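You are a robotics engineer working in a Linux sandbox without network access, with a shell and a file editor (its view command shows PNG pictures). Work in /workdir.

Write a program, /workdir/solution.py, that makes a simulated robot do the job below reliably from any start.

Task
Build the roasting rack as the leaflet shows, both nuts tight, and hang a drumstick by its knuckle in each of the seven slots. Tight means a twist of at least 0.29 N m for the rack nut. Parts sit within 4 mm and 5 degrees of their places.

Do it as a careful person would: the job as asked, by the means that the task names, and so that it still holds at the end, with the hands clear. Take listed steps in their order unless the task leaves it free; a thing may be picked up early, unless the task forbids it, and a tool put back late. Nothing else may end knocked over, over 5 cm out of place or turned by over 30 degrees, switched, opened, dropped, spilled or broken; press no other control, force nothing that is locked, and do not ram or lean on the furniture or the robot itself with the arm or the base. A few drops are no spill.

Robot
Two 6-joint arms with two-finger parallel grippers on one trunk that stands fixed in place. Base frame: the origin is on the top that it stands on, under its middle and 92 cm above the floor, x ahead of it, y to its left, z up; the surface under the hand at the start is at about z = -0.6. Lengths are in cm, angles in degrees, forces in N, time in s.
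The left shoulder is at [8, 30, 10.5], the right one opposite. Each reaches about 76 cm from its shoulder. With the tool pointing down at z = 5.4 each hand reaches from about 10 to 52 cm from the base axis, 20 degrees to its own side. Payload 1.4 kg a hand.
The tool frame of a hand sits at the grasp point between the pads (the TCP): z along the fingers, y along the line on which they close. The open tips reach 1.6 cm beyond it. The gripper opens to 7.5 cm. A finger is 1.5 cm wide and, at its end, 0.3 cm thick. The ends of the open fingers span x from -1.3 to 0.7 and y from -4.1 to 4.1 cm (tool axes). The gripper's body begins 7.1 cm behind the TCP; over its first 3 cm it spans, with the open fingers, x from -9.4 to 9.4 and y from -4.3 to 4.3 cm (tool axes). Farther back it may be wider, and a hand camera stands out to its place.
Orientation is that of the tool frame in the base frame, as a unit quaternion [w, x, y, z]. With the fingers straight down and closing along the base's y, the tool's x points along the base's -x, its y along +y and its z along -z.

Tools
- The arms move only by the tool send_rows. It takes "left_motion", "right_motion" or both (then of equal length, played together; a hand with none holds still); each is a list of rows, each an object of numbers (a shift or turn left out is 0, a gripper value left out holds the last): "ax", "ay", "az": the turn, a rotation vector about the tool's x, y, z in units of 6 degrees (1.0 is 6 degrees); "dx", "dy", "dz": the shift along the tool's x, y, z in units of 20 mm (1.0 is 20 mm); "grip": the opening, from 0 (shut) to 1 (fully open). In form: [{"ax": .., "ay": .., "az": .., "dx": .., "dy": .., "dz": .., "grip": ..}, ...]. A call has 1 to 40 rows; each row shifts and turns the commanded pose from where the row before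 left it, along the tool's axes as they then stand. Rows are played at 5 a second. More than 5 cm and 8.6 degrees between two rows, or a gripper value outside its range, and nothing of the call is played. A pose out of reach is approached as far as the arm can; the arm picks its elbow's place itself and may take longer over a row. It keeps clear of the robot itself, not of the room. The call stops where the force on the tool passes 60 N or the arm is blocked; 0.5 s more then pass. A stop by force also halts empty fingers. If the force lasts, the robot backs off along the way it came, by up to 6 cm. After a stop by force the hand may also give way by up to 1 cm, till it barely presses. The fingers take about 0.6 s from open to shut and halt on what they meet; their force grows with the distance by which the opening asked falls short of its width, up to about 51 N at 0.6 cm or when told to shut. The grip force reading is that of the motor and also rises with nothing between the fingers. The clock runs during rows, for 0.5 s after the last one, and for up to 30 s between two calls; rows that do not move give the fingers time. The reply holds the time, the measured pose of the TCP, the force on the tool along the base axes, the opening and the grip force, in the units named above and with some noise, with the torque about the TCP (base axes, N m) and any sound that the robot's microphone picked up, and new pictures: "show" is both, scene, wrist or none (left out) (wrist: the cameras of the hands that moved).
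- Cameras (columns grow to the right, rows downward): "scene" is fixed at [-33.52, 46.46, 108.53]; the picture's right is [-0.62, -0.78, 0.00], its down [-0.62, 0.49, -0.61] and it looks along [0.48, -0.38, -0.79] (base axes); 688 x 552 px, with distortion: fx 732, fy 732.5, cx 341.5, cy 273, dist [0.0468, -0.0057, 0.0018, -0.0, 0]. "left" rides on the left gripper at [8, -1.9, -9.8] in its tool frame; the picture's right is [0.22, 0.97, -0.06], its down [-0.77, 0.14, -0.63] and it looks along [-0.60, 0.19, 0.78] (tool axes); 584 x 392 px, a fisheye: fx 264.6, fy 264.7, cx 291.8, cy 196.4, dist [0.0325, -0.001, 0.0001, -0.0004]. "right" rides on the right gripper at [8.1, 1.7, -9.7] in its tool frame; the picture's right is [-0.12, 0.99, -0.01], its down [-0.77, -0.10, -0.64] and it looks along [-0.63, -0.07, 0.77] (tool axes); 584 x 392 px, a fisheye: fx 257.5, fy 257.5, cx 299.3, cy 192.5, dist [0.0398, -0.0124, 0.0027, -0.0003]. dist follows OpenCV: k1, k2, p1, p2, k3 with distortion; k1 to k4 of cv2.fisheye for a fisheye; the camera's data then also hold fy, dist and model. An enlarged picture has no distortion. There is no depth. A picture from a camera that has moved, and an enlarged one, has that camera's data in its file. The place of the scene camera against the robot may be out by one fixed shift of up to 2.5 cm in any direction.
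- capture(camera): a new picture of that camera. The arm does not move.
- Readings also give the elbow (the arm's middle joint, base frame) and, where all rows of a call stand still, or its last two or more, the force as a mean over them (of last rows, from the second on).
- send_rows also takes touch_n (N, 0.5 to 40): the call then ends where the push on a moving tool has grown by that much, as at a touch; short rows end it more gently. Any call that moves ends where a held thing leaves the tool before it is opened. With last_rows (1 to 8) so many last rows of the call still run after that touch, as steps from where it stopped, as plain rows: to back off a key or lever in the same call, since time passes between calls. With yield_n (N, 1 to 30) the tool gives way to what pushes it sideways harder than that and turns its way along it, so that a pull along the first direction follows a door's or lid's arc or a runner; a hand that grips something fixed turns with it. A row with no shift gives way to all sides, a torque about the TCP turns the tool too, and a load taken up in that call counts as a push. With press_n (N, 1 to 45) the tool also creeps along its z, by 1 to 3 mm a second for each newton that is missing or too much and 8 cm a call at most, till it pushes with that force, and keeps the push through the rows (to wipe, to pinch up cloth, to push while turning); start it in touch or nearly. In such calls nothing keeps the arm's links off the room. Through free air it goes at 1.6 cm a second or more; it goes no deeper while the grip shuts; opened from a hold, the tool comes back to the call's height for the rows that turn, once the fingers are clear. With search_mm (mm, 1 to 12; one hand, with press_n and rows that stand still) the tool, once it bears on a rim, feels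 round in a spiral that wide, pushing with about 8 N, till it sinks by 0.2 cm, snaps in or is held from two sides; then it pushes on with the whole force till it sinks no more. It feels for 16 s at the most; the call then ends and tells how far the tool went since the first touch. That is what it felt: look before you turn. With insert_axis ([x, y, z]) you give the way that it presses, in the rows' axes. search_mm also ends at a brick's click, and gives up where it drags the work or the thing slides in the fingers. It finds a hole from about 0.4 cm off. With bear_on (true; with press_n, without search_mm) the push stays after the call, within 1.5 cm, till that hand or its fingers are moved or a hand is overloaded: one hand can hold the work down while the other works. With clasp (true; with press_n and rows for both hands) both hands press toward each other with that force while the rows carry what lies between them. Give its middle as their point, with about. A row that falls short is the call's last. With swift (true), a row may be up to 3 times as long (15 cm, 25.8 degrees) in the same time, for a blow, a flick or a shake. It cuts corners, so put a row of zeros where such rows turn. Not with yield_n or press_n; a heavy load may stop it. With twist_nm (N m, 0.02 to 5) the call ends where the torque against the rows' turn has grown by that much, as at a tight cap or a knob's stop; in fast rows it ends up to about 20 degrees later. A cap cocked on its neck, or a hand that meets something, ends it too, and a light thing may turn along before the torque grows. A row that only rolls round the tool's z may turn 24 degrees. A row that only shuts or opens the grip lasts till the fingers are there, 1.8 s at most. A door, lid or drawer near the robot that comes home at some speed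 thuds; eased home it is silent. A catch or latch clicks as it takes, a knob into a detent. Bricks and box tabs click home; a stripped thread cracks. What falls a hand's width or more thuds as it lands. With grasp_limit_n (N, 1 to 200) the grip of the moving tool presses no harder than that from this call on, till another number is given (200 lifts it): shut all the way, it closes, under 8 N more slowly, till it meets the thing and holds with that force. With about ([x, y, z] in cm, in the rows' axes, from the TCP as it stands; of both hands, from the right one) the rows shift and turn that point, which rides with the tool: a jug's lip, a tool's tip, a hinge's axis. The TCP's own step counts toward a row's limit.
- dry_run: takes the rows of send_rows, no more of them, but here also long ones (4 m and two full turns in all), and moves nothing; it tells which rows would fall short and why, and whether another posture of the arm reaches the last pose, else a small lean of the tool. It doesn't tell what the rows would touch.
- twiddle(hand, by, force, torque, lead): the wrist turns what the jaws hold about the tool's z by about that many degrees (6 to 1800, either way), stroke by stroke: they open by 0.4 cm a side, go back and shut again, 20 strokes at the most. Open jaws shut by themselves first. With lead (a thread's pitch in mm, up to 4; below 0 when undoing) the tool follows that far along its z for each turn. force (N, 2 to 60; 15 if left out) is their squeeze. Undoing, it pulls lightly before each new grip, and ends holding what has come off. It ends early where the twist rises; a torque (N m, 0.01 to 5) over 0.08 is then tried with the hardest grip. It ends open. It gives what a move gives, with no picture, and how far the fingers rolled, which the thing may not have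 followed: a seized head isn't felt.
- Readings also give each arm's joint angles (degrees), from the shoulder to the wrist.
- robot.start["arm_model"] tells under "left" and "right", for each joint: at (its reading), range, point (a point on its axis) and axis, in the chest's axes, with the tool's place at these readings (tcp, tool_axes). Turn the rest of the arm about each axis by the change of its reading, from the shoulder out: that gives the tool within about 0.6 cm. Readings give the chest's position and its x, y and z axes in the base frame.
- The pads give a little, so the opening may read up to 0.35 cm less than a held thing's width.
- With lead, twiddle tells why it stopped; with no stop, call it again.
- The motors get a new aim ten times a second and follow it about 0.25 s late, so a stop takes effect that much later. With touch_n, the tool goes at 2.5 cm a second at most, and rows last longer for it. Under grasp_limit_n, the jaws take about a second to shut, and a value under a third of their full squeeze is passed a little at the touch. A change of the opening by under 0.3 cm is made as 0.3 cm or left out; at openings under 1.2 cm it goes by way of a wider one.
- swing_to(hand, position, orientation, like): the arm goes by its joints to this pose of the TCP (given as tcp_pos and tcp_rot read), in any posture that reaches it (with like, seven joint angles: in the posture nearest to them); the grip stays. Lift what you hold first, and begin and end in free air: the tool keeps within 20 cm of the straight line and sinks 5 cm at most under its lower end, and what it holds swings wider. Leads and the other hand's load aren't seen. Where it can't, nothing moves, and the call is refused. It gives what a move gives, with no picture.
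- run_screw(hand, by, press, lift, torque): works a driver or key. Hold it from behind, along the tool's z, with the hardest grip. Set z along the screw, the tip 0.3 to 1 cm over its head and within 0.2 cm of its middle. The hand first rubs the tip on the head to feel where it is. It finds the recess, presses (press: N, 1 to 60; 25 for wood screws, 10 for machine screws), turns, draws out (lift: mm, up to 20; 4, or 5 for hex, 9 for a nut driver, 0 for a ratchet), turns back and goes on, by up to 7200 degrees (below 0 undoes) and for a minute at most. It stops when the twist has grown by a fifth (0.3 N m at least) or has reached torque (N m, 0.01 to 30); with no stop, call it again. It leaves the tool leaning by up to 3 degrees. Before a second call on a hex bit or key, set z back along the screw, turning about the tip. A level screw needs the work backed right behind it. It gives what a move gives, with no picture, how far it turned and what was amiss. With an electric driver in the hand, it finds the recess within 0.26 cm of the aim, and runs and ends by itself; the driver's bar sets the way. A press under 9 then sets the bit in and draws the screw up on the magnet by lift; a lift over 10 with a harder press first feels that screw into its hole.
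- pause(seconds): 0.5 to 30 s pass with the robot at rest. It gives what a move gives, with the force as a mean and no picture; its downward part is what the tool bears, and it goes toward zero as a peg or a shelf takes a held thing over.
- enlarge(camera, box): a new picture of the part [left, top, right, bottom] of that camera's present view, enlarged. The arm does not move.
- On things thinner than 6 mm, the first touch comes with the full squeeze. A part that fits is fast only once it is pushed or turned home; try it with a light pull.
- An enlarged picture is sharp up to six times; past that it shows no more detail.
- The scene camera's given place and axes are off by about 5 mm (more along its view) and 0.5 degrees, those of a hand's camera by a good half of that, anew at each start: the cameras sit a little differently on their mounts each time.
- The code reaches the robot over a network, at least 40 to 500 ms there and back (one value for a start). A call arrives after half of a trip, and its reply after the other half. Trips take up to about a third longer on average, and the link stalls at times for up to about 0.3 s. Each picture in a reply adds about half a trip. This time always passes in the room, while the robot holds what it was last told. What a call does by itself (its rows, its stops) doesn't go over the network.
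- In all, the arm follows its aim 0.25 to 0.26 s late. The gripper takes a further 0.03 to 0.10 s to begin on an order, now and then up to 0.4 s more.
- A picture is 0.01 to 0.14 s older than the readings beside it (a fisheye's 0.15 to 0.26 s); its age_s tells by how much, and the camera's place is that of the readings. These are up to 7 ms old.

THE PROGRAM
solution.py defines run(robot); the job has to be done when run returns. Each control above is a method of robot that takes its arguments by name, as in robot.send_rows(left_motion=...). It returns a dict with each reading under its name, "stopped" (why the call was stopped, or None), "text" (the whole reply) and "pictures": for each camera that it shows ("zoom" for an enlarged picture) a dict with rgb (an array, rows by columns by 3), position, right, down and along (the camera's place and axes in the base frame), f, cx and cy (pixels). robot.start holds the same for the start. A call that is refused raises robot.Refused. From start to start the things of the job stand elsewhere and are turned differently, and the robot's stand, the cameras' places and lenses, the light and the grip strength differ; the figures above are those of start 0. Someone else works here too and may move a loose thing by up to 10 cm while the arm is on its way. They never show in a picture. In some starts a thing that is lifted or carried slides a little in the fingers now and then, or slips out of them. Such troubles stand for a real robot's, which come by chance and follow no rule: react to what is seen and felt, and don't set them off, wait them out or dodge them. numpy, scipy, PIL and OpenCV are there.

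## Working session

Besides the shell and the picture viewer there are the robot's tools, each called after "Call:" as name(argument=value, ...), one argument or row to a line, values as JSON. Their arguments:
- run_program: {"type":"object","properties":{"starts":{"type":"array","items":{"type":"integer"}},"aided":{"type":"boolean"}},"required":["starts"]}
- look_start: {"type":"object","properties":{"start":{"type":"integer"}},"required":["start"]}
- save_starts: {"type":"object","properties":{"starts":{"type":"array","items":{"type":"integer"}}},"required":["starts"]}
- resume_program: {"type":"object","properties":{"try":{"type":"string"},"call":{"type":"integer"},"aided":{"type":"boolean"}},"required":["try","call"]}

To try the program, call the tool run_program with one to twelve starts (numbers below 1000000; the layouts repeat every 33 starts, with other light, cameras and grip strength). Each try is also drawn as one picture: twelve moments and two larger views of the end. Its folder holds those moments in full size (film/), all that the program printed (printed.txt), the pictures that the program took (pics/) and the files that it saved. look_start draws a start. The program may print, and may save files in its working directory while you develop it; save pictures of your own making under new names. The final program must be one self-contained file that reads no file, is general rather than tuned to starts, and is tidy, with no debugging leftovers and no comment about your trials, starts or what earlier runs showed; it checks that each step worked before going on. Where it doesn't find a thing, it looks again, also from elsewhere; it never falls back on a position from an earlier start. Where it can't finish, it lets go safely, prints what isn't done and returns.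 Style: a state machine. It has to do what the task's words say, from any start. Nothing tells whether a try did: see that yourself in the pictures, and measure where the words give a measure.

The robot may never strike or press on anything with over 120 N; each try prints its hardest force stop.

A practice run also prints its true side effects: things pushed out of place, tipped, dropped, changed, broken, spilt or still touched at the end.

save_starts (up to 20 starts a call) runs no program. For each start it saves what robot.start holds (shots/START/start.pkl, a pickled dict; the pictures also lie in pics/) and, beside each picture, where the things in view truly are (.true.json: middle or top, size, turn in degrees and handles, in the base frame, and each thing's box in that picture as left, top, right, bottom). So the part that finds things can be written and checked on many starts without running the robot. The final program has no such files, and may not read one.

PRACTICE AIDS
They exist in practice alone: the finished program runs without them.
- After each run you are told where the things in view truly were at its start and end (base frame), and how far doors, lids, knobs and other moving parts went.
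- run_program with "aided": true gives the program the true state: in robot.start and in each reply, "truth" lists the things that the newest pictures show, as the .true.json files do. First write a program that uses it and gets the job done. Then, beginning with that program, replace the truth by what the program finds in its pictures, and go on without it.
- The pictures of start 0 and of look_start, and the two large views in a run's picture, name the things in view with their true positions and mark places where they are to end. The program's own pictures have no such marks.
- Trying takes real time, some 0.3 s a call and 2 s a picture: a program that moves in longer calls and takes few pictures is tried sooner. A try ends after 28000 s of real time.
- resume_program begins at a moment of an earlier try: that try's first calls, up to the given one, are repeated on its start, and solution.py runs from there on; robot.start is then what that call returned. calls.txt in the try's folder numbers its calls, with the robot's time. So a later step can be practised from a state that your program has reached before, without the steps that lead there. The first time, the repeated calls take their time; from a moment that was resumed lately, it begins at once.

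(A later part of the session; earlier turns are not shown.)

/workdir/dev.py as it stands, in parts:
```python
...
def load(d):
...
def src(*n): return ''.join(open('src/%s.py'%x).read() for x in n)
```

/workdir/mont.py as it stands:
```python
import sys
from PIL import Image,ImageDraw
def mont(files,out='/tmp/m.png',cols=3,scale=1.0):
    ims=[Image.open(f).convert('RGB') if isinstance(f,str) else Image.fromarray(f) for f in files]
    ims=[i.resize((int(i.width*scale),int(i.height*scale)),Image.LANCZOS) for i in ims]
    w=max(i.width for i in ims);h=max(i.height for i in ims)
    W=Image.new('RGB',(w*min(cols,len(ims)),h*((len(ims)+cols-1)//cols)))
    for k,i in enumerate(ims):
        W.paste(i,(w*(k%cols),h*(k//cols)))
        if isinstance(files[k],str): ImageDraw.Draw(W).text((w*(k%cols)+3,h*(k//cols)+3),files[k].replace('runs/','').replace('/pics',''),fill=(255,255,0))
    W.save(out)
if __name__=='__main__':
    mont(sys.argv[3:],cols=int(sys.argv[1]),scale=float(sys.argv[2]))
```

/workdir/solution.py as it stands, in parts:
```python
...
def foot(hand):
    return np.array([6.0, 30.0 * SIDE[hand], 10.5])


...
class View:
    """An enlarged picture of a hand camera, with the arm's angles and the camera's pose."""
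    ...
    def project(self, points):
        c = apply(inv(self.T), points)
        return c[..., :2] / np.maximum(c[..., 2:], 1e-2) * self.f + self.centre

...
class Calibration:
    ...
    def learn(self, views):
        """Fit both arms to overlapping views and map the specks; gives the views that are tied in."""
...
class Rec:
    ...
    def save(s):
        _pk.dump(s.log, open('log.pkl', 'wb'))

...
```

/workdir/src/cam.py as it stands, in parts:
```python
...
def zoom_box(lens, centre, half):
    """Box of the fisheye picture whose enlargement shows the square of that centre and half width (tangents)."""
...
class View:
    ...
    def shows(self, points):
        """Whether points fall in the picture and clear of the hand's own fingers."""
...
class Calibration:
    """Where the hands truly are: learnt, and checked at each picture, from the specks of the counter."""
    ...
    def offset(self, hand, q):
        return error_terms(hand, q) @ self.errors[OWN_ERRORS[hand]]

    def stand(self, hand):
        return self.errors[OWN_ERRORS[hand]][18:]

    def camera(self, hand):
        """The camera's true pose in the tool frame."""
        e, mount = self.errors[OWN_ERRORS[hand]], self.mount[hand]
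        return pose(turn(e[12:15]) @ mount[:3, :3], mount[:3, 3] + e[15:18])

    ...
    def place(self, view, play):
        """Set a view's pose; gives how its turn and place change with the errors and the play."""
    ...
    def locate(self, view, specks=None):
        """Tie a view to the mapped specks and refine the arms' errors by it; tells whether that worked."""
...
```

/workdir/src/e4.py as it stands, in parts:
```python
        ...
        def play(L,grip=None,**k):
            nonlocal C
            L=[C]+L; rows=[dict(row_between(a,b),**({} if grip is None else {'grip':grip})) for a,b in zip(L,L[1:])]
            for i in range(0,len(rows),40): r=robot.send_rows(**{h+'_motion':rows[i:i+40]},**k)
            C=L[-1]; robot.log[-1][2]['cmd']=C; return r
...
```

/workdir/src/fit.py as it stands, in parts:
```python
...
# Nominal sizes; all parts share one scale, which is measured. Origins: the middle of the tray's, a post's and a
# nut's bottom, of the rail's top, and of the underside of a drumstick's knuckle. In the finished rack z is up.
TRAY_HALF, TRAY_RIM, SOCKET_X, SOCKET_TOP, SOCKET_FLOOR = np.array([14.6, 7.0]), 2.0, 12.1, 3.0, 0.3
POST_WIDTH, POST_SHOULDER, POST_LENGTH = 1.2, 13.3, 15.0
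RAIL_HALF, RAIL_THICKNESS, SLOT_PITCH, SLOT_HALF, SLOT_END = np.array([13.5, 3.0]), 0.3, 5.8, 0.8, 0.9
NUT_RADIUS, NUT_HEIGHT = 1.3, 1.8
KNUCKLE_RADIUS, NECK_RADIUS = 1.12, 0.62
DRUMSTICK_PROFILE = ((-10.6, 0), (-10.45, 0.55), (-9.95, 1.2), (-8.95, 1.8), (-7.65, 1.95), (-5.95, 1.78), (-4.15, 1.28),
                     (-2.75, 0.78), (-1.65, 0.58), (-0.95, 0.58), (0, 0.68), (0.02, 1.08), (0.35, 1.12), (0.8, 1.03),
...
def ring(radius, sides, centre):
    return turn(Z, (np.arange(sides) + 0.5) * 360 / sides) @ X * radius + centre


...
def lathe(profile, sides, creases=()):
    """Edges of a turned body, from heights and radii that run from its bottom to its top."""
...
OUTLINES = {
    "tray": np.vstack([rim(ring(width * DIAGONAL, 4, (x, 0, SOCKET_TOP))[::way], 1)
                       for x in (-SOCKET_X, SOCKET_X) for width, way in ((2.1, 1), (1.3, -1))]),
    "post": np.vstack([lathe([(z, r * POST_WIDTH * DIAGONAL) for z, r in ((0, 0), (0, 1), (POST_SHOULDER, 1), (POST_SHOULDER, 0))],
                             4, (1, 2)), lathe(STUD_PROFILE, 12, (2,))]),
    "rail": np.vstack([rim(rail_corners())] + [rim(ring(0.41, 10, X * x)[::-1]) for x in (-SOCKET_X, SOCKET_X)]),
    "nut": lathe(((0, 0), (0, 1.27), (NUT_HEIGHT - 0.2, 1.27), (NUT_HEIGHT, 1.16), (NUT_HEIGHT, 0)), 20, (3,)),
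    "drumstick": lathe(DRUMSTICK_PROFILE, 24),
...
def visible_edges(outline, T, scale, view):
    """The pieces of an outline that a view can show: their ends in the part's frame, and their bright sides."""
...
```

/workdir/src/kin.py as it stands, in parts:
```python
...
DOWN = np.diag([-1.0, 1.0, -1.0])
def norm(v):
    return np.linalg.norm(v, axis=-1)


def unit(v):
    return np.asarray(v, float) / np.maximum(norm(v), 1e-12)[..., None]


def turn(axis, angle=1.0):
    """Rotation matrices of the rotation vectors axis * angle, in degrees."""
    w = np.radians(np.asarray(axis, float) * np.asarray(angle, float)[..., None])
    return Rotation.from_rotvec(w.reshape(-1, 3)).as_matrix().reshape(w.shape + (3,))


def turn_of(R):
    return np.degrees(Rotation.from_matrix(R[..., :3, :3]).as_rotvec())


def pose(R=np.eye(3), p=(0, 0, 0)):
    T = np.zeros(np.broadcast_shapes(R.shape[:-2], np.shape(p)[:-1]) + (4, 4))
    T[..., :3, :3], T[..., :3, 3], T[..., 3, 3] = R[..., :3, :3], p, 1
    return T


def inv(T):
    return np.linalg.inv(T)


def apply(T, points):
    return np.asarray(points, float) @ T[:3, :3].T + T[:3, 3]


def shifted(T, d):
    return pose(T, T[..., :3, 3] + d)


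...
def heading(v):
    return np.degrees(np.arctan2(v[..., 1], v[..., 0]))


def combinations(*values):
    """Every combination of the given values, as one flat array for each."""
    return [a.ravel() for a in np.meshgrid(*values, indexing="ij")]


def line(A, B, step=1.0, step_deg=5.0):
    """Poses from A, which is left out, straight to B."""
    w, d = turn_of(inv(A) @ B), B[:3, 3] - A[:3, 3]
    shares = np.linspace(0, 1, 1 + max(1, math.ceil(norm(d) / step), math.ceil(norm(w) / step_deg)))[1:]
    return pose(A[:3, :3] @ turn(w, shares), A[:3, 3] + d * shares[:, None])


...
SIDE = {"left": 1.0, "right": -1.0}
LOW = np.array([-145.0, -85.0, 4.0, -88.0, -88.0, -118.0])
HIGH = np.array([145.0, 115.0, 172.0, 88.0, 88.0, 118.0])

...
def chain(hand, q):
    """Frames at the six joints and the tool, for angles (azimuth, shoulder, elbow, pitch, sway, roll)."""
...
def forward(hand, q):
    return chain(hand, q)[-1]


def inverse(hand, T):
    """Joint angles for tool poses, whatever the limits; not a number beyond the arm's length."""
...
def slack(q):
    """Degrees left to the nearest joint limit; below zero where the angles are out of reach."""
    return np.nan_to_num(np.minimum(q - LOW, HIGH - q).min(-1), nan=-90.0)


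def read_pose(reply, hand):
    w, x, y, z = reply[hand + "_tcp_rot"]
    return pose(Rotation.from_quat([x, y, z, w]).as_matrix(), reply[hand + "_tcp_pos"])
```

View /tmp/m.png

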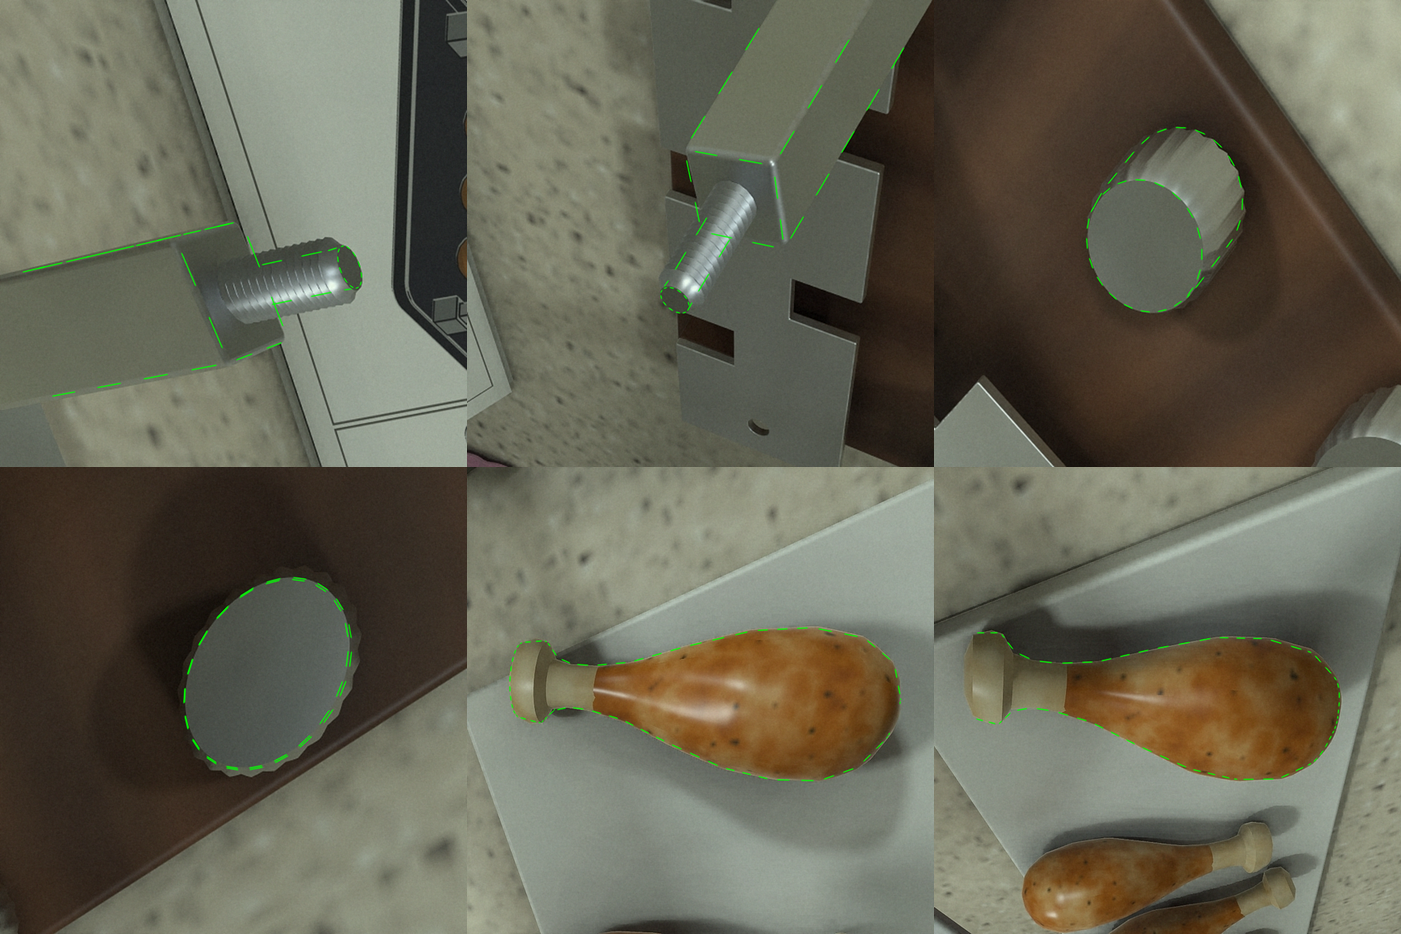

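```bash
cd /workdir && python3 - <<'E'
s=open('src/fit.py').read()
s=s.replace('1.2, 13.3, 15.0','1.17, 13.5, 15.0')
a=s.index('DRUMSTICK_PROFILE =');b=s.index('SLOTS =')
s=s[:a]+'''DRUMSTICK_PROFILE = ((-10.4, 0), (-10.28, 0.55), (-9.8, 1.3), (-8.88, 1.8), (-7.5, 1.96), (-5.9, 1.78), (-4.1, 1.28),
                     (-2.55, 0.78), (-1.4, 0.6), (-0.7, 0.58), (0, 0.68), (0.2, 1.08), (0.6, 1.13), (1.05, 1.03),
                     (1.22, 0.7), (1.27, 0))
'''+s[b:]
s=s.replace('''lathe(((0, 0), (0, 1.27), (NUT_HEIGHT - 0.2, 1.27)''','''lathe(((0.48, 0), (0.48, 1.27), (NUT_HEIGHT - 0.2, 1.27)''').replace('0.29)','0.3)')
open('src/fit.py','w').write(s)
E
cat > src/arm.py <<'E'


# --------------------------------------------------------------------- arms
class Trouble(Exception):
    """A step did not go as planned."""


FULL_OPENING = 7.5
FRICTION = np.array([0.2, 0.36, 0.33, 0.22, 0.27, 0.27])
SHAKE = np.outer([0, 1, 1, -0.8, -0.8, 0.6, 0.6, -0.45, -0.45, 0.3, 0.3, -0.15, 0], [0.7, 1, -1.3, 0.8, 0.8, 0.9])
FINGER_BALLS = np.array([(x, y, z, r) for y, z, r, xs in (
    (0.15, 1.2, 0.4, (-0.6, 0.3)), (0.45, 0, 0.55, (-1.3, 0.2)), (0.85, -1.5, 0.9, (-2.7, -1.4, -0.1)),
    (1.4, -3.3, 1.4, (-4.4, -2.5, -0.6)), (1.8, -5.3, 1.8, (-7, -4, -1))) for x in xs])
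TIP_BALLS = 4
HAND_BALLS = np.array([(*p, 1.9) for p in ring(3.3, 7, (-4.4, 0, -8))] + [(-4.4, 0, z, 3.3) for z in (-10, -14, -18)])
LINK_BALLS = {1: np.array([(0, 0, z, 4.5) for z in (0, 6, 12, 18, 24)]),
              2: np.array([(x, 0, 5.5, 4.2) for x in (2, 8, 14, 20, 24.5)]),
              3: np.array([(0, 0, -6, 4.5), (4, 0, -6, 4.0), (-4, 0, -6, 4.0)])}
WIDE = (0, -0.85), 1.1


class Arm:
    """One arm. Its joint angles are those of the motors; its poses are the true ones."""

    def __init__(self, robot, hand, calibration):
        self.robot, self.hand, self.calibration = robot, hand, calibration
        self.lens, self.reply = robot.start["pictures"][hand], robot.start
        self.aim = self.sent = self.q
        self.span, self.sag, self.play = FULL_OPENING, np.zeros(6), np.zeros(6)
        self.load = self.hold = self.wide = None

    @property
    def q(self):
        return inverse(self.hand, read_pose(self.reply, self.hand))

    @property
    def opening(self):
        return self.reply[self.hand + "_opening"]

    @property
    def force(self):
        return np.array(self.reply.get(self.hand + "_mean force") or self.reply[self.hand + "_wrist_force"])

    @property
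    def torque(self):
        return np.array(self.reply[self.hand + "_ft_torque"])

    def tool(self, q=None):
        """The tool's pose at these angles, or where it stands."""
        q = self.q if q is None else q
        true = q + self.calibration.offset(self.hand, q) + self.play
        return shifted(forward(self.hand, true), self.calibration.stand(self.hand))

    def angles(self, poses):
        q = inverse(self.hand, shifted(poses, -self.calibration.stand(self.hand))) - self.play
        return q - self.calibration.offset(self.hand, q - self.calibration.offset(self.hand, q))

    def balls(self, q, span=None):
        """Centres and radii of balls that cover the fingers (tips first), the hand, its load and the links."""
        finger = FINGER_BALLS + (0, (max(self.span, self.opening) if span is None else span) / 2, 0, 0)
        eye = self.calibration.camera(self.hand)[:3, 3]
        hand = [np.stack([finger, finger * (1, -1, 1, 1)], 1).reshape(-1, 4), HAND_BALLS,
                np.c_[np.linspace(eye + (0.8, 0, -0.7), (2, 0, -12.5), 3), [1.6, 1.4, 1.4]]]
        if self.load:
            hand.append(np.c_[apply(self.hold, self.load.balls[:, :3]), self.load.balls[:, 3]])
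        frames, groups = chain(self.hand, q + self.calibration.offset(self.hand, q)), {6: np.vstack(hand), **LINK_BALLS}
        centres = [g[:, :3] @ frames[k][..., :3, :3].swapaxes(-1, -2) + frames[k][..., None, :3, 3] for k, g in groups.items()]
        return np.concatenate(centres, -2) + self.calibration.stand(self.hand), np.vstack(list(groups.values()))[:, 3]

    def send(self, path, span=None, lead=0.0, swift=False):
        """Play a row for each of these joint angles, led by so many degrees; the first row sets the fingers' span."""
        if slack(np.asarray(path)).min() < -1.5:
            raise Trouble("a pose is out of reach")
        orders = np.vstack([self.sent, np.clip(path + self.sag + lead, LOW - 1.5, HIGH + 1.5)])
        poses, longest = forward(self.hand, orders), np.array([4.8, 8.3]) * (3 if swift else 1)
        poses = np.concatenate([poses[:1]] + [line(a, b, *longest) for a, b in zip(poses, poses[1:])])
        steps = inv(poses[:-1]) @ poses[1:]
        rows = [dict(zip(("ax", "ay", "az", "dx", "dy", "dz"), map(float, r)))
                for r in np.c_[turn_of(steps) / 6, steps[:, :3, 3] / 2]]
        if span is not None:
            self.span, rows[0]["grip"] = span, float(np.clip(span / FULL_OPENING, 0, 1))
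        self.wide = None
        for first in range(0, len(rows), 40):
            self.reply = self.robot.send_rows(swift=swift, **{self.hand + "_motion": rows[first:first + 40]})
            if self.reply["stopped"]:
                why = self.reply["stopped"]
                self.aim = self.sent = self.q
                raise Trouble(why)
        self.aim, self.sent = np.array(path[-1]), orders[-1]

    def wait(self, rows=2):
        self.send([self.aim] * rows, lead=self.sent - self.aim - self.sag)

    def grip(self, span):
        self.send([self.aim], span, self.sent - self.aim - self.sag)

    def sweep(self, way, speed=4.0):
        """Go through joint angles, starting and ending each stretch softly; speed in cm a row."""
        corners, path = np.vstack([self.aim, way]), []
        for a, b in zip(corners, corners[1:]):
            poses = forward(self.hand, np.linspace(a, b, 9))
            steps = inv(poses[:-1]) @ poses[1:]
            length = np.maximum(norm(steps[:, :3, 3]), norm(turn_of(steps)) / 1.8).sum()
            pace = np.minimum(np.arange(1, math.ceil(length / speed) + 3), 3.0)
            pace = np.cumsum(np.minimum(pace, pace[::-1]))
            path.append(a + np.outer(pace / pace[-1], b - a))
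        self.play = np.zeros(6)
        self.send(np.vstack(path))

    def follow(self, poses, swift=False):
        """Go through poses, each joint led by what its friction holds it back."""
        path = self.angles(np.asarray(poses))
        self.send(path, lead=FRICTION * np.tanh(np.diff(np.vstack([self.q, path]), axis=0) / 0.05), swift=swift)

    def slide(self, target, step=1.0):
        self.follow(line(self.tool(self.aim), target, step))

    def creep(self, target, point=(0, 0, 0), within=0.07, tries=4):
        """Press on against the joints' friction until the readings put these points of the tool on the target."""
        goal, lead = self.angles(target), self.sent - self.sag - self.q
        for _ in range(tries):
            if norm(apply(self.tool(), point) - apply(target, point)).max() < within:
                break
            miss = goal - self.q
            lead = np.sign(miss) * np.clip(lead * np.sign(miss), FRICTION, 5 * FRICTION)
            self.send([goal], lead=lead * np.clip(abs(miss) / 0.05, 0.5, 1))
            lead = self.sent - self.sag - self.q
        self.aim = goal

    def settle(self):
        """Shake the joints' friction out; what is then left between order and reading is the sag."""
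        self.send([self.aim] * len(SHAKE), lead=SHAKE)
        self.sag = self.sent - self.q

    def picture(self, centre, half):
        reply = self.robot.enlarge(camera=self.hand, box=zoom_box(self.lens, centre, half))
        return self.calibration.view(reply["pictures"]["zoom"], self.hand, self.opening)

    def glance(self):
        """A wide picture from where the hand stands; it also tells the joints' play."""
        if self.wide is None:
            self.wide = self.picture(*WIDE)
            self.calibration.locate(self.wide)
            self.play = self.wide.play
        return self.wide

    def look(self, points, margin=1.0):
        """A picture that is enlarged on these points."""
        wide = self.glance()
        seen = apply(inv(wide.T), np.reshape(points, (-1, 3)))
        depth = np.maximum(seen[:, 2:], 0.45 * norm(seen)[:, None])
        lo, hi = ((seen[:, :2] - margin) / depth).min(0), ((seen[:, :2] + margin) / depth).max(0)
        hi[1] = max(hi[1], 2 * WIDE[0][1] - lo[1])
        view = self.picture((lo + hi) / 2, np.clip((hi - lo).max() / 2, 0.25, 1.4))
        self.calibration.place(view, wide.play)
        view.doubt = wide.doubt
        return view
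E
cat > src/room.py <<'E'


# ----------------------------------------------------------------- the room
BOARD = 0.8
# Rounded boxes that cover each part: centre, half sizes, rounding.
SOLIDS = {
    "tray": [((0, 0, TRAY_RIM / 2), (*TRAY_HALF, TRAY_RIM / 2), 0)] + [((x, 0, 2), (1.05, 1.05, 1), 0) for x in (-SOCKET_X, SOCKET_X)],
    "post": [((0, 0, 7.4), (0, 0, 6.9), 0.7)],
    "rail": [((0, 0, -RAIL_THICKNESS / 2), (*RAIL_HALF - 0.15, 0), 0.15)],
    "nut": [((0, 0, 0.9), (0.35, 0.35, 0), 0.9)],
    "drumstick": [((0, 0, 0.4), (0, 0, 0), 1.1), ((0, 0, -2.5), (0, 0, 1.5), 0.7), ((0, 0, -7.2), (0, 0, 1.3), 1.95)],
}


class Part:
    def __init__(self, kind, T, scale):
        self.kind, self.T, self.scale, self.outline = kind, T, scale, OUTLINES[kind]
        self.seat = None
        self.balls = scale * np.array([
            (*p, r) for c, half, r in SOLIDS[kind]
            for p in c + np.transpose(combinations(*[np.linspace(-h, h, 1 + math.ceil(h)) for h in half]))])

    def at(self, *point):
        """The frame at a point of the part, given in nominal sizes."""
        return self.T @ pose(p=np.array(point) * self.scale)

    def points(self):
        return apply(self.T, self.balls[:, :3])

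    def solids(self):
        return [(self.at(*c), np.array(half) * self.scale, r * self.scale) for c, half, r in SOLIDS[self.kind]]


def distance(solid, points):
    T, half, rounding = solid
    d = abs((points - T[:3, 3]) @ T[:3, :3]) - half
    return norm(np.maximum(d, 0)) + np.minimum(d.max(-1), 0) - rounding


class Room:
    """What the arms have to keep clear of, and ways between it."""

    def __init__(self, arms):
        self.arms, self.parts, self.fixtures = arms, [], []
        self.random = np.random.default_rng(0)

    def all(self, kind):
        return [p for p in self.parts if p.kind == kind]

    def other(self, arm):
        return self.arms[arm is self.arms[0]]

    def clearance(self, arm, q, span=None, skip=(), alone=False):
        """For each row of joint angles the least gap, up to 5 cm, between the arm with its load and all else."""
        centres, radii = arm.balls(q, span)
        gaps = np.minimum(centres[..., 2] - BOARD - radii, 5.0)
        gaps[:, :2 * TIP_BALLS] += 2
        solids = self.fixtures + [s for p in self.parts if p is not arm.load and p not in skip for s in p.solids()]
        for solid in solids:
            reach = abs(solid[0][:3, :3]) @ solid[1] + solid[2] + 5 + radii[:, None]
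            near = np.nonzero((abs(centres - solid[0][:3, 3]) < reach).all(-1))
            gaps[near] = np.minimum(gaps[near], distance(solid, centres[near]) - radii[near[1]])
        if not alone:
            others, sizes = self.other(arm).balls(self.other(arm).aim)
            apart = (spatial.distance.cdist(centres.reshape(-1, 3), others) - sizes).min(1).reshape(gaps.shape)
            gaps = np.minimum(gaps, apart - radii - 2)
        return gaps.min(1)

    def comfort(self, arm, poses, span=None, skip=()):
        """From 0 (barely) to 1 (easily): how well the arm can take each of these poses; below 0 where it can't."""
        q = arm.angles(poses)
        comfort = np.minimum(slack(q) / 12, 1)
        reached = comfort > 0
        if reached.any():
            comfort[reached] = np.minimum(comfort[reached], self.clearance(arm, q[reached], span, skip, True) / 1.5)
        return comfort

    def route(self, arm, goal):
        """Joint angles that lead to the goal through free air, by up to two points between."""
        ends = np.array([arm.aim, goal])
        room, weights = self.clearance(arm, ends), np.array([0.8, 0.8, 0.7, 0.5, 0.4, 0.25])

        def free(a, b):
            q = np.linspace(a, b, 3 + int(norm((b - a) * weights)))
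            needed = np.minimum(2.0, (room - 0.3 + 0.1 * norm((q[:, None] - ends) * weights)).min(1))
            return all((self.clearance(arm, q[::n]) > needed[::n]).all() for n in (5, 1))

        if free(*ends):
            return [goal]
        for spread in (12, 25, 45):
            vias = ends[0] + self.random.uniform(0, 1, (500, 1)) * (goal - ends[0]) + self.random.normal(0, spread, (500, 6))
            vias = np.clip(vias, LOW + 2, HIGH - 2)
            vias = vias[self.clearance(arm, vias) > 2.5]
            reached = [], []
            for via in vias[np.argsort(norm((vias[:, None] - ends) * weights).sum(1))[:120:2]]:
                links = [free(end, via) for end in ends]
                if all(links):
                    return [via, goal]
                if any(links):
                    reached[links.index(True)].append(via)
            for a, b in sorted(((a, b) for a in reached[0] for b in reached[1]), key=lambda p: norm(p[0] - p[1]))[:60]:
                if free(a, b):
                    return [a, b, goal]
        raise Trouble("there is no free way")

    def viewpoints(self, arm, target, side, reach):
        """Joint angles from which the camera sees the target from about that side and distance, with their faults."""
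        n = 1200
        sides = unit(unit(side) + self.random.normal(0, 0.25, (n, 3)))
        eyes = target + sides * reach * self.random.uniform(0.85, 1.4, (n, 1))
        rays = unit(np.c_[self.random.uniform(-0.3, 0.3, n), self.random.uniform(-0.75, -0.45, n), np.ones(n)])
        aimed = turn(unit(np.cross(sides, rays)), np.degrees(np.arccos(-(rays * sides).sum(1))))
        q = arm.angles(pose(turn(sides, self.random.uniform(0, 360, n)) @ aimed, eyes) @ inv(arm.calibration.camera(arm.hand)))
        q, eyes = q[slack(q) > 2], eyes[slack(q) > 2]
        if not len(q):
            return []
        faults = norm(eyes - target - unit(side) * reach) + 0.03 * norm(q - arm.aim)
        clear = self.clearance(arm, q, alone=True) > 2.5
        return [(fault, arm, angles) for fault, angles in zip(faults[clear], q[clear])]
E
sed -i 's/LOW = np.array(\[-145.0, -85.0, 4.0,/LOW = np.array([-145.0, -50.0, 28.0,/; s/HIGH = np.array(\[145.0, 115.0, 172.0,/HIGH = np.array([145.0, 115.0, 160.0,/' src/kin.py
cat > lay.py <<'E'
import json,glob,numpy as np
def truth(k):
    D={}
    for f in sorted(glob.glob('/workdir/shots/%d/pics/*.true.json'%k)):
        j=json.load(open(f))
        for t in (j if isinstance(j,list) else j.get('things',j)):
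            c=t.get('centre') or t.get('middle') or t.get('top'); D[(t['name'],tuple(c))]=dict(t,centre=np.array(c))
    return list(D.values())
if __name__=='__main__':
    import collections
    print(collections.Counter(t['name'] for k in range(40) for t in truth(k))); print([t for t in truth(0) if 'drum' in t['name']][0])
E
python3 lay.py
```

```text
Counter({'chicken drumstick': 279, 'rack post': 80, 'rack nut': 80, 'drip tray': 40, 'slotted rail': 40, 'long chicken board': 33, 'kettle switch': 30, 'short chicken board': 22, 'kettle': 16, 'kettle lid': 11, 'rack parts board': 5, 'front left burner knob': 3, 'kettle base': 1})
{'name': 'chicken drumstick', 'centre': array([19. , 28.9,  1.7]), 'size': [4.0, 3.8, 11.3], 'yaw': -3.0, 'tilt': 95, 'foot_top_z': [-0.7, 4.1], 'box': [194, 407, 262, 455]}
```

```bash
cd /workdir && python3 - <<'E'
s=open('src/room.py').read()
s=s.replace('''    def clearance(self, arm, q, span=None, skip=(), alone=False):
        """For each row of joint angles the least gap, up to 5 cm, between the arm with its load and all else."""''','''    def gaps(self, arm, q, span=None, skip=(), alone=False):
        """For each row of joint angles the gap, up to 5 cm, between each ball of the arm and all else."""''')
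s=s.replace('''        gaps[:, :2 * TIP_BALLS] += 2
''','').replace('''        return gaps.min(1)
''','''        return gaps

    def clearance(self, arm, q, **options):
        return self.gaps(arm, q, **options).min(1)
''').replace('''            comfort[reached] = np.minimum(comfort[reached], self.clearance(arm, q[reached], span, skip, True) / 1.5)
''','''            gaps = self.gaps(arm, q[reached], span, skip, True)
            gaps[:, :len(TIP_ALLOWANCE)] += TIP_ALLOWANCE
            comfort[reached] = np.minimum(comfort[reached], gaps.min(1) / 1.5)
''').replace('BOARD = 0.8\n','BOARD = 0.8\nTIP_ALLOWANCE = np.repeat([1.3, 0.9, 0.5], [4, 4, 6])\n')
open('src/room.py','w').write(s)
s=open('src/arm.py').read().replace('TIP_BALLS = 4\n',''); open('src/arm.py','w').write(s)
E
cat > src/plan.py <<'E'


# ------------------------------------------------------------------- grasps
TIP, PAD_MIDDLE, PAD_HALF = 1.6, -0.15, 0.85
WIDTHS = {"post": 1.2, "rail": 2 * RAIL_HALF[1], "nut": 2 * NUT_RADIUS, "drumstick": 2 * KNUCKLE_RADIUS}
SPANS = {"post": 4.0, "rail": FULL_OPENING, "nut": 4.6, "drumstick": 4.2}


def leaning(yaw, lean, spot, depth):
    """Tool poses that lean from straight down, the camera's side sinking, with the spot so deep between the tips."""
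    R = turn(Z, yaw) @ turn(Y, -np.asarray(lean, float)) @ DOWN
    return pose(R, spot - R[..., 0] * PAD_MIDDLE - R[..., 2] * (TIP - np.asarray(depth)[..., None]))


def tip_depth(height, lean):
    """How deep a spot at this height over a floor can lie between tips that lean so far."""
    return (height - PAD_HALF * abs(np.sin(np.radians(lean)))) / np.cos(np.radians(lean))


def nut_grasps(yaw, lean, scale):
    return leaning(yaw, lean, Z * 1.15 * scale, tip_depth(1.15 * scale - 0.2, lean))


def grasps(part):
    """Tool poses in a part's frame by which it can be taken, and what speaks against each."""
    s = part.scale
    if part.kind == "post":
        yaw, lean, height = combinations(range(0, 360, 90), range(-20, 61, 10), (10.5, 12.3))
        return leaning(yaw, lean, np.outer(height, Z * s), 1.4), abs(lean - 10) / 300
    if part.kind == "nut":
        yaw, lean = combinations(range(0, 360, 15), range(0, 36, 5))
        return nut_grasps(yaw, lean, s), lean / 100
    if part.kind == "rail":
        yaw, lean, x = combinations((0, 180), range(-30, 41, 5), (-SLOT_PITCH / 4, SLOT_PITCH / 4))
        return leaning(yaw, lean, (np.outer(x, X) - Z * RAIL_THICKNESS / 2) * s, tip_depth(1.2 * s, lean)), abs(lean) / 100
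    lean = np.r_[45:121:5, -120:-44:5]
    yaw = heading(part.T[2, :3]) + 180 * (lean > 0)
    return leaning(yaw, lean, Z * 0.65 * s, tip_depth(KNUCKLE_RADIUS * s, 85 - abs(lean))), abs(abs(lean) - 62) / 100


class Plan:
    """The arm, the grasp and the one of the goals that suit best for moving a part; it passes these shifts of the goal."""

    def __init__(self, room, part, goals, passes, faults=0.0):
        holds, against = grasps(part)
        picks, ends = part.T @ holds, (goals @ holds[:, None]).reshape(-1, 4, 4)
        self.merit = self.comfort = -np.inf
        for arm in room.arms:
            comfort = np.minimum(*(room.comfort(arm, P, SPANS[part.kind], [part]) for P in (picks, self.before(part, picks))))
            comfort = np.repeat(comfort, len(goals))
            for shift in passes:
                live = comfort > 0
                if live.any():
                    comfort[live] = np.minimum(comfort[live], room.comfort(
                        arm, shifted(ends[live], shift), WIDTHS[part.kind] + 0.8, [part]))
            merit = (comfort.reshape(-1, len(goals)) - against[:, None] - faults).ravel() - 9 * (comfort <= 0)
            k = merit.argmax()
            if merit[k] > self.merit:
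                self.merit, self.comfort = merit[k], comfort[k]
                self.arm, self.grasp, self.goal = arm, holds[k // len(goals)], goals[k % len(goals)]

    @staticmethod
    def before(part, picks):
        """Where the hand stands just before it closes in."""
        return shifted(picks, -6 * picks[..., :3, 2] if part.kind == "post" else 4.5 * Z)
E
cat > feas.py <<'E'
from dev import *; from lay import truth; import sys,types
exec(src('kin','cam','fit','arm','room','plan'))
def world(k,j4=0):
    rob=types.SimpleNamespace(start=pickle.load(open('shots/%d/start.pkl'%k,'rb'))); cal=Calibration(rob.start); t=truth(k)
    tr=[x for x in t if x['name']=='drip tray'][0]; s=tr['size'][0]/29.2; lv=tr['foot_top_z'][0]; cal.errors[[20,41]]=-lv; cal.errors[[3,24]]=j4
    room=Room([Arm(rob,h,cal) for h in SIDE])
    for x in t:
        kind=x['name'].split()[-1]; c=x['centre']-Z*lv; R=turn(Z,x.get('yaw',0))
        if kind=='drumstick': R=R@turn(Z,90)@turn(Y,-95)
        if kind in OUTLINES: room.parts.append(Part(kind,pose(R,c)@pose(p=Z*s*dict(tray=-1.5,post=-7.5,rail=.15,nut=-.9,drumstick=4.55)[kind]),s))
    tray,rail=room.all('tray')[0],room.all('rail')[0]
    lid=[x['centre'] for x in t if x['name'] in('kettle lid','kettle')]; ky=tray.T[1,3]+50; kx=lid[0][0] if lid else 45
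    room.fixtures=[(pose(p=(kx,ky,8)),np.array([2,2,8]),6),(pose(p=(kx,ky-9,12)),np.array([2,3,8]),2),(pose(turn(Y,15),(rail.T[0,3]+11,rail.T[1,3],14)),np.array([1,20,15]),1),(pose(p=(70,0,69)),np.array([35,200,20]),1),(pose(p=(-3,0,30)),np.array([0,0,30]),5)]
    return room,s
def lean(T): return int(round(math.degrees(math.acos(np.clip(-T[2,2],-1,1)))*(-np.sign(T[2,0]) or 1)))
if __name__=='__main__':
  for k in range(40):
    t0=time.time(); room,s=world(k,float(sys.argv[1])); tray,rail=room.all('tray')[0],room.all('rail')[0]; o='%2d %.2f'%(k,s)
    def rep(p): return ' %s%-3d%s'%(p.arm.hand[0],lean(p.goal@p.grasp),'XXX' if p.comfort<=0 else '   ' if p.comfort>.7 else ('%.1f'%p.comfort)[1:]+' ')
    for post,x in zip(sorted(room.all('post'),key=lambda p:-p.T[1,3]),(-SOCKET_X,SOCKET_X)):
        p=Plan(room,post,tray.at(x,0,.3)@pose(turn(Z,np.arange(4)*90)),[0*Z,4*Z]); o+=rep(p); post.T=p.goal
    o+='|'
    for yaw in (0,180):
        p=Plan(room,rail,tray.at(0,0,14.1)@pose(turn(Z,yaw)@turn(X,[0,-8,8])),[.5*Z,2.5*Z],np.array([0,.5,.5])); o+=rep(p)
    rail.T=tray.at(0,0,14.1); o+='|'
    for nut,x in zip(sorted(room.all('nut'),key=lambda p:-p.T[1,3]),(-SOCKET_X,SOCKET_X)):
        p=Plan(room,nut,tray.at(x,0,15)@pose(turn(Z,np.arange(24)*15)),[0*Z,1.5*Z]); o+=rep(p); nut.T=tray.at(x,0,14.1)
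    o+='|'; D=room.all('drumstick')
    for (x,side),d in zip(SLOTS,D):
        p=Plan(room,d,rail.at(x,side*1.6,1)@pose(turn(Z,np.arange(24)*15)),[0*Z,rail.T[:3,1]*side*4]); o+=rep(p); d.T=rail.at(x,side*1.6,0)
    print(o)
E
python3 feas.py -3
```

```text
 0 0.97 l20     r20    | r-5 XXX l30 .2 | l20     r15    | l-75XXX l70     l70 .5  r-70XXX r75 .3  r75     r65    
 1 0.93 l20     r20    | r0  XXX r0  XXX| r15     r10 .5 | l-60XXX l80 .2  r-55.6  r60 .1  r70     r70 .5  r75 .3 
 2 0.97 l20     l50    | l25 .0  r15 .0 | r15     r25 .6 | l-55XXX l70 .3  l-85XXX r60 XXX r70 .2  r75 .2  r80 XXX
 3 1.08 l20     r20    | r0  XXX r0  XXX| l20     r25    | r-75XXX r-70XXX l-45XXX r60 .3  r70     r65     r65    
 4 0.97 l20     r20    | r20 XXX r40 .5 | l15     r20    | r-70XXX l75 .5  l80 .3  r-75XXX r70     r70 .7  r75 .2 
 5 0.96 l20     r20    | r-5 XXX l25 .2 | l15     r15    | l65 .7  l70     l-45XXX l-65XXX r85 .1  r70 .1  r75 .3 
 6 0.95 l30     r20    | r20 XXX r40    | l15     r20    | r-65XXX l80 .4  l-55XXX r-60.2  r80 .3  r65 .2  r95 XXX
 7 1.06 l30     r20    | r-5 XXX r35 .5 | l20     r30    | l75 .2  l75     l-75XXX r65 XXX r70     r70 .4  r70 .2 
 8 0.99 l30     r20    | r15 .0  r0  .0 | l15     r20    | l65     l70     l-65XXX r65 .5  r70     r65     r65    
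 9 1.04 l20     r20    | r5  .0  r-9 .0 | l20     r25    | l-70XXX l-65XXX l-70XXX r60 XXX r70 .4  r70 .2  r75 XXX
10 0.92 l20     r20    | r0  XXX r0  XXX| l15     r15    | r-60XXX l75 .5  l80 .4  r90 XXX r60 .2  r65 .6  r65    
11 1.03 l30     r20    | r5  .2  r-15.2 | l20     r25    | l65 .5  l-65XXX l90 XXX r-55XXX r-65XXX r65 .7  r65 .7 
12 0.95 l20     r20    | l15 XXX r40 .6 | l15     l20    | r-60XXX l75 .6  l70 .7  r65 .6  r70     r70     r65 .6 
13 0.98 l20     r20    | r15 XXX l40 .5 | l15     r15    | l70     l70     l-75XXX r65 .3  r90 XXX r85 .2  r75 .3 
14 0.98 l20     r20    | l40 .6  r9  .0 | l15     r15    | r-65XXX l75 .4  l-70XXX r65 .4  r70 .3  r65 .6  r75 .3 
15 1.05 l30     r20    | r0  XXX r0  XXX| r20     r25 .6 | l65 .7  l70     l-80XXX r60 XXX r70 .4  r70 .3  r75 XXX
16 1.08 l30     l60    | r40 .6  r5  .1 | r20     r25 .4 | l65     l70     l-70XXX r65 XXX r70 .2  r75 .1  r-85XXX
17 0.96 l20     r20    | r15 .0  l25 .0 | l15     r25    | r-65XXX r-60.5  l105XXX r-50XXX r-65XXX r80 XXX r-75XXX
18 1.01 l20     r20    | r10 XXX r15 .0 | l20     r25    | l65 .6  l-85XXX l80 .5  r65 .5  r70     r65     r65    
19 0.95 l30     r20    | r15 XXX l30 .1 | l15     r15    | l65 .5  l-100XXX r-55    r-65XXX r-85XXX r70 .3  r65    
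20 0.99 l30     r20    | r-5 .0  r8  .0 | l20     r20    | l110XXX l100XXX l75 .5  r-80XXX r-65XXX r75 .2  r65    
21 0.99 l20     r20    | r-15XXX r30 .1 | l15     r15    | r-65XXX r-65XXX r-60.6  r-75XXX r65     r70     r-90XXX
22 0.98 r20     r20    | l40 .7  r-20.4 | l20     r25    | r-70XXX r-55    r65 .5  r60 XXX r70 .5  r70 XXX r70 .2 
23 1.07 l20     r20    | l-5 XXX l-5 XXX| l20     r25    | l65 .7  l85 .1  l-95XXX r65 .4  r70     r65     r65 .4 
24 0.99 r20     r20    | r0  .1  r5  .3 | r15     r15    | r85 XXX r-55    r65 .6  r-115XXX r50 XXX r65     r120XXX
25 0.95 l20     r20    | r20 .1  r-10XXX| l15     r20    | l65 .7  l70     l-65XXX l-65XXX r65 .7  r70     r65 .6 
26 0.95 r20     r20    | r5  .2  r-15.1 | r15     r20    | r-65.0  r-65XXX r-60XXX r-65XXX r75 .3  r75 .2  r-100XXX
27 1.06 l30     r20    | r-5 XXX r35 .4 | l20     r25    | r-75XXX l70     l75 .7  r65 .7  r70     r70     r65    
28 1.00 l20     r20    | l15 XXX l30 .3 | l20     r20    | r-70XXX l75 .7  r60 .1  r65     r75 .6  r70 .7  r65    
29 0.93 l20     r20    | r15 .0  l-5 XXX| l15     r15    | l-70XXX r-65XXX l65     r75 .5  r60 .3  r-65XXX r100XXX
30 1.03 l20     r30    | l35 .5  l15 XXX| l20     r20    | l70     l85     l-80XXX r70     r70     r65     r65 .6 
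31 0.97 r20     r20    | r5  .3  r0  .1 | l20     r15    | l70 XXX l70     l-75XXX r65 .4  r-50XXX r70 .5  r75 .5 
32 1.04 r20     r20    | r8  .0  r8  .0 | r25     r25    | r70 XXX r80 XXX r-70XXX r80 XXX r85 XXX r90 XXX r100XXX
33 0.97 l20     r20    | r-5 XXX l30 .2 | l20     r15    | l-75XXX l70     l70 .5  r75 .3  r75     r70    
34 0.93 l20     r20    | r0  XXX r0  XXX| r15     r10 .5 | l-60XXX l80 .2  r-55.6  r60 .1  r70     r70 .5  r75 .3 
35 0.97 l20     l50    | l25 .0  r15 .0 | r15     r25 .6 | l-55XXX l70 .3  l-85XXX r60 XXX r70 .2  r75 .2  r80 XXX
36 1.08 l20     r20    | r0  XXX r0  XXX| l20     r25    | r-75XXX r-70XXX l-105XXX r60 .3  r70     r65     r65    
37 0.97 l20     r20    | r20 XXX r40 .5 | l15     r20    | r-70XXX l75 .5  l80 .3  r-75XXX r70     r70 .7  r75 .2 
38 0.96 l20     r20    | r-5 XXX l25 .2 | l15     r15    | l65 .7  l70     l-45XXX l-65XXX r85 .1  r70 .1  r75 .3 
39 0.95 l30     r20    | r20 XXX r40    | l15     r20    | r-65XXX l80 .4  l-55XXX r-60.2  r80 .3  r65 .2  r95 XXX
```

```bash
cd /workdir
python3 - <<'E'
s=open('src/plan.py').read()
a=s.index('    if part.kind == "rail":');b=s.index('class Plan')
s=s[:a]+'''    if part.kind == "rail":
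        yaw, lean, tab = combinations((90, -90), range(0, 51, 10), (-1, 0, 1))
        spots = np.c_[tab * SLOT_PITCH / 2, np.where(tab, 2.35, -2.35), np.full(len(tab), -RAIL_THICKNESS / 2)]
        return leaning(yaw, lean, spots * s, tip_depth(1.1 * s, lean)), abs(lean - 25) / 200 + 0.1 * abs(tab)
    lean = np.r_[45:121:5, -120:-44:5]
    yaw = heading(part.T[2, :3]) + 180 * (lean > 0)
    return leaning(yaw, lean, Z * 0.65 * s, tip_depth(KNUCKLE_RADIUS * s, 85 - abs(lean))), abs(abs(lean) - 62) / 100


'''+s[b:]
s=s.replace('"rail": 2 * RAIL_HALF[1]','"rail": SLOT_PITCH - 2 * SLOT_HALF').replace('"rail": FULL_OPENING','"rail": 5.25').replace('SPANS[part.kind]','SPANS[part.kind] * part.scale')
open('src/plan.py','w').write(s)
s=open('src/arm.py').read()
s=s.replace('''    def grip(self, span):
''','''    def grip(self, span, squeeze=200):
        self.squeeze = squeeze
''').replace('send_rows(swift=swift, **','send_rows(swift=swift, grasp_limit_n=self.squeeze,\n                                              **').replace('self.span, self.sag, self.play = FULL_OPENING,','self.span, self.squeeze, self.sag, self.play = FULL_OPENING, 200,')
open('src/arm.py','w').write(s)
s=open('feas.py').read().replace("@pose(turn(Z,yaw)@turn(X,[0,-8,8])),[.5*Z,2.5*Z],np.array([0,.5,.5]))","@pose(turn(Z,[yaw])),[.5*Z,2.5*Z])").replace('range(40)','range(33)'); open('feas.py','w').write(s)
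E
python3 feas.py -3 | cut -d'|' -f2 | paste - - - - - -
cat > src/dv.py <<'E'

import os as _os, traceback as _tb, sys as _sys, glob as _glob, json as _json
SURVEY=[(3,-8,-22,84,0,0),(22,-12,-22,86,-25,60),(8,-5,-20,86,20,-100),(20,-12,-28,76,0,20),(30,0,-20,86,-25,110),(38,5,-20,86,25,-50),(48,15,-30,76,-10,30),(55,-5,-20,82,-30,-20),(50,12,-20,86,10,-112),(65,12,-18,86,-25,85)]
_out=open('out.txt','w'); _rob=None
def P(*a): print('[%d]'%(len(_rob.log)-1),*['%.2f'%x if isinstance(x,float) else x for x in a],file=_out,flush=True)
def SJ(h,s):
    a,q2,p,q4,b,c=s; m=-SIDE[h]; return np.array([m*a,q2,180+p-q2-q4,q4,m*b,m*c])
def survey(robot):
    cal=Calibration(robot.start); A={h:Arm(robot,h,cal) for h in SIDE}; V=[]
    for h,a in A.items():
        if h=='left': a.grip(1.1)
        T=a.tool(); ax=unit(np.cross(Z,T[:3,3]-foot(h))); k=np.arange(1,11)/10
        a.send(a.angles(pose(turn(-ax,35*k)@T[:3,:3],T[:3,3]+np.outer(k,Z)*(25-T[2,3]))))
        a.grip(1.1); a.sweep([SJ(h,SURVEY[0])])
    for h in ('right','left'):
        a=A[h]
        for s in SURVEY:
            a.sweep([SJ(h,s)]); V.append(a.picture(*WIDE))
        a.sweep([SJ(h,SURVEY[0])])
    return cal,A,cal.learn(V)
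def true_parts(robot):
    for k in range(40):
        st=_pk.load(open('/workdir/shots/%d/start.pkl'%k,'rb'))
        if abs(st['pictures']['left']['f']-robot.start['pictures']['left']['f'])+abs(st['pictures']['right']['cx']-robot.start['pictures']['right']['cx'])<1e-6: break
    D={}
    for f in sorted(_glob.glob('/workdir/shots/%d/pics/*.true.json'%k)):
        j=_json.load(open(f))
        for t in (j if isinstance(j,list) else j.get('things',j)):
            c=t.get('centre') or t.get('top'); D[(t['name'],tuple(c))]=dict(t,centre=np.array(c))
    t=list(D.values()); tr=[x for x in t if x['name']=='drip tray'][0]; s=tr['size'][0]/29.15; lv=tr['foot_top_z'][0]; parts=[]
    for x in t:
        kind=x['name'].split()[-1]; c=x['centre']-Z*lv; R=turn(Z,x.get('yaw',0))
        if kind=='drumstick': R=R@turn(Z,90)@turn(Y,-95)
        if kind in OUTLINES: parts.append(Part(kind,pose(R,c)@pose(p=Z*s*dict(tray=-1.5,post=-7.5,rail=.15,nut=-.9,drumstick=4.55)[kind]),s))
    tray,rail=[[p for p in parts if p.kind==n][0] for n in('tray','rail')]
    lid=[x['centre'] for x in t if x['name'] in('kettle lid','kettle')]; ky=tray.T[1,3]+50; kx=lid[0][0] if lid else 45
    return parts,[(pose(p=(kx,ky,8)),np.array([2,2,8]),6),(pose(p=(kx,ky-9,12)),np.array([2,3,8]),2),(pose(turn(Y,15),(rail.T[0,3]+11,rail.T[1,3],14)),np.array([1,20,15]),1),(pose(p=(70,0,69)),np.array([35,200,20]),1),(pose(p=(-3,0,30)),np.array([0,0,30]),5)]
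_nfit=[0]; _Fit=Fit
class Fit(_Fit):
    def __init__(s,outline,views,guess,*a,**k):
        _Fit.__init__(s,outline,views,guess,*a,**k); _nfit[0]+=1; D=inv(guess)@s.T
        P('  fit%d'%_nfit[0],[n for n,o in OUTLINES.items() if o is outline],s.T[:3,3],'d',apply(D,s.pivot)-s.pivot,turn_of(D),'sup',s.support,float(s.merit),s.pieces,''.join('L' if v.doubt<.1 else '-' for v in views))
        ims=[]
        for v in views[-3:]:
            im=v.rgb[...,::-1].copy()
            for e in visible_edges(outline,s.T,s.scale,v)[0]:
                cv2.polylines(im,[np.clip(v.project(apply(s.T,np.array([e[0]*.75+e[1]*.25,e[0]*.25+e[1]*.75])))*16,-1e6,1e6).astype(np.int32).reshape(-1,1,2)],False,(0,255,0),1,cv2.LINE_AA,4)
            ims.append(cv2.resize(im,(584,584)))
        if ims: cv2.imwrite('fit%03d.jpg'%_nfit[0],np.hstack(ims))
def dump(o):
    if isinstance(o,Rec): return 'robot'
    if isinstance(o,type) and globals().get(o.__name__) is o: return 'class '+o.__name__
def checkpoint(name,state):
    p=_pk.Pickler(open('ck_%s_%d.pkl'%(name,len(_rob.log)-1),'wb')); p.persistent_id=dump; p.dump(state)
def restore(f):
    u=_pk.Unpickler(open(f,'rb')); u.persistent_load=lambda i:_rob if i=='robot' else globals()[i[6:]]; return u.load()
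View.__getstate__=lambda s:dict(s.__dict__,cache={})
E
cat > src/e6.py <<'E'

def run(robot):
    global _rob
    _rob=robot=Rec(robot)
    try:
        parts,fx=true_parts(robot)
        cal,A,V=survey(robot); room=Room(list(A.values())); room.parts,room.fixtures=parts,fx
        checkpoint('survey',(room,V))
        a=A['right']
        for d,forces in zip(sorted([p for p in room.all('drumstick') if p.T[1,3]<-15],key=lambda p:p.T[0,3])[1:3],((200,20,10,6,4,3,2,1.5,1),(20,8,5,3,2))):
            d.T=Fit(d.outline,[v for v in V if v.shows(d.points()).all()],d.T,d.scale,(.3,.3,.3,2,2,0),-5*Z).T
            G,_=grasps(d); picks=d.T@G; k=np.argmax(room.comfort(a,picks,4.2,[d])-8*picks[:,2,2]); g=G[k]
            a.grip(4.2); a.sweep(room.route(a,a.angles(Plan.before(d,picks[k]))))
            d.T=Fit(d.outline,[a.look(d.points(),2.5)],d.T,d.scale,(.03,.3,.3,2,.3,0),-5*Z).T
            a.slide(d.T@g); P('miss',a.tool()[:3,3]-(d.T@g)[:3,3],a.force); a.creep(d.T@g); P('miss',a.tool()[:3,3]-(d.T@g)[:3,3],a.force)
            a.grip(0,forces[0]); P('open',a.opening,a.reply['right_finger_force']); hold=inv(a.tool())@d.T
            T=a.tool(); a.slide(pose(T@pose(turn(Y,-25)),T[:3,3]+11*Z),1.5)
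            for F in forces:
                a.grip(0,F); a.wait(3); v=a.glance()
                f=max([_Fit(d.outline,[v],v.tool@hold@pose(p=Z*.6)@pose(turn(Y,t))@pose(p=-Z*.6),d.scale,(.2,.1,.2,2,10,0),.6*Z) for t in(-90,-60,-30,0,30,60,90)],key=lambda f:f.merit)
                f=Fit(d.outline,[v],f.T,d.scale,(.1,.1,.1,1,2,0),.6*Z); hold=inv(v.tool)@f.T
                P('F',F,'open',a.opening,a.reply['right_finger_force'],'tilt',math.degrees(math.acos(f.T[2,2])),'knuckle',apply(hold,Z*.62),a.force)
            a.grip(0,20)
            a.follow([shifted(T,Z*z) for z in np.arange(10,0,-1)]); a.grip(4.2); a.slide(shifted(T,8*Z))
    except Exception: P(_tb.format_exc())
    finally: robot.save()
E
cat src/{kin,cam,fit,arm,room,plan,rec,dv,e6}.py > solution.py
```

```text
 l0  .1  l40    	 r20     r20 XXX	 r40     r50 XXX	 r0  XXX l40    	 r50 XXX l40    	 l0  XXX l40    
 l50 XXX r40    	 l50 XXX r40    	 l30     r0  .2 	 r40     r50 XXX	 r50 XXX l40    	 r30     r50 XXX
 r50 XXX l40    	 l50 XXX l40    	 r20     r50 XXX	 r50 XXX r40 .6 	 r40     l40 XXX	 l20 XXX r40    
 l20 XXX l40    	 l20 XXX r40    	 r20     l50 XXX	 r50 XXX r40    	 r40     r0  XXX	 l10 XXX r30    
 r50 XXX r40    	 l40     r0  XXX	 r20     r0  XXX	 r10 XXX l40    	 r10 XXX l40    	 r20     l10 XXX
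 l30     r10 XXX	 r20     r0  XXX	 r20 .5  r50 XXX			
```

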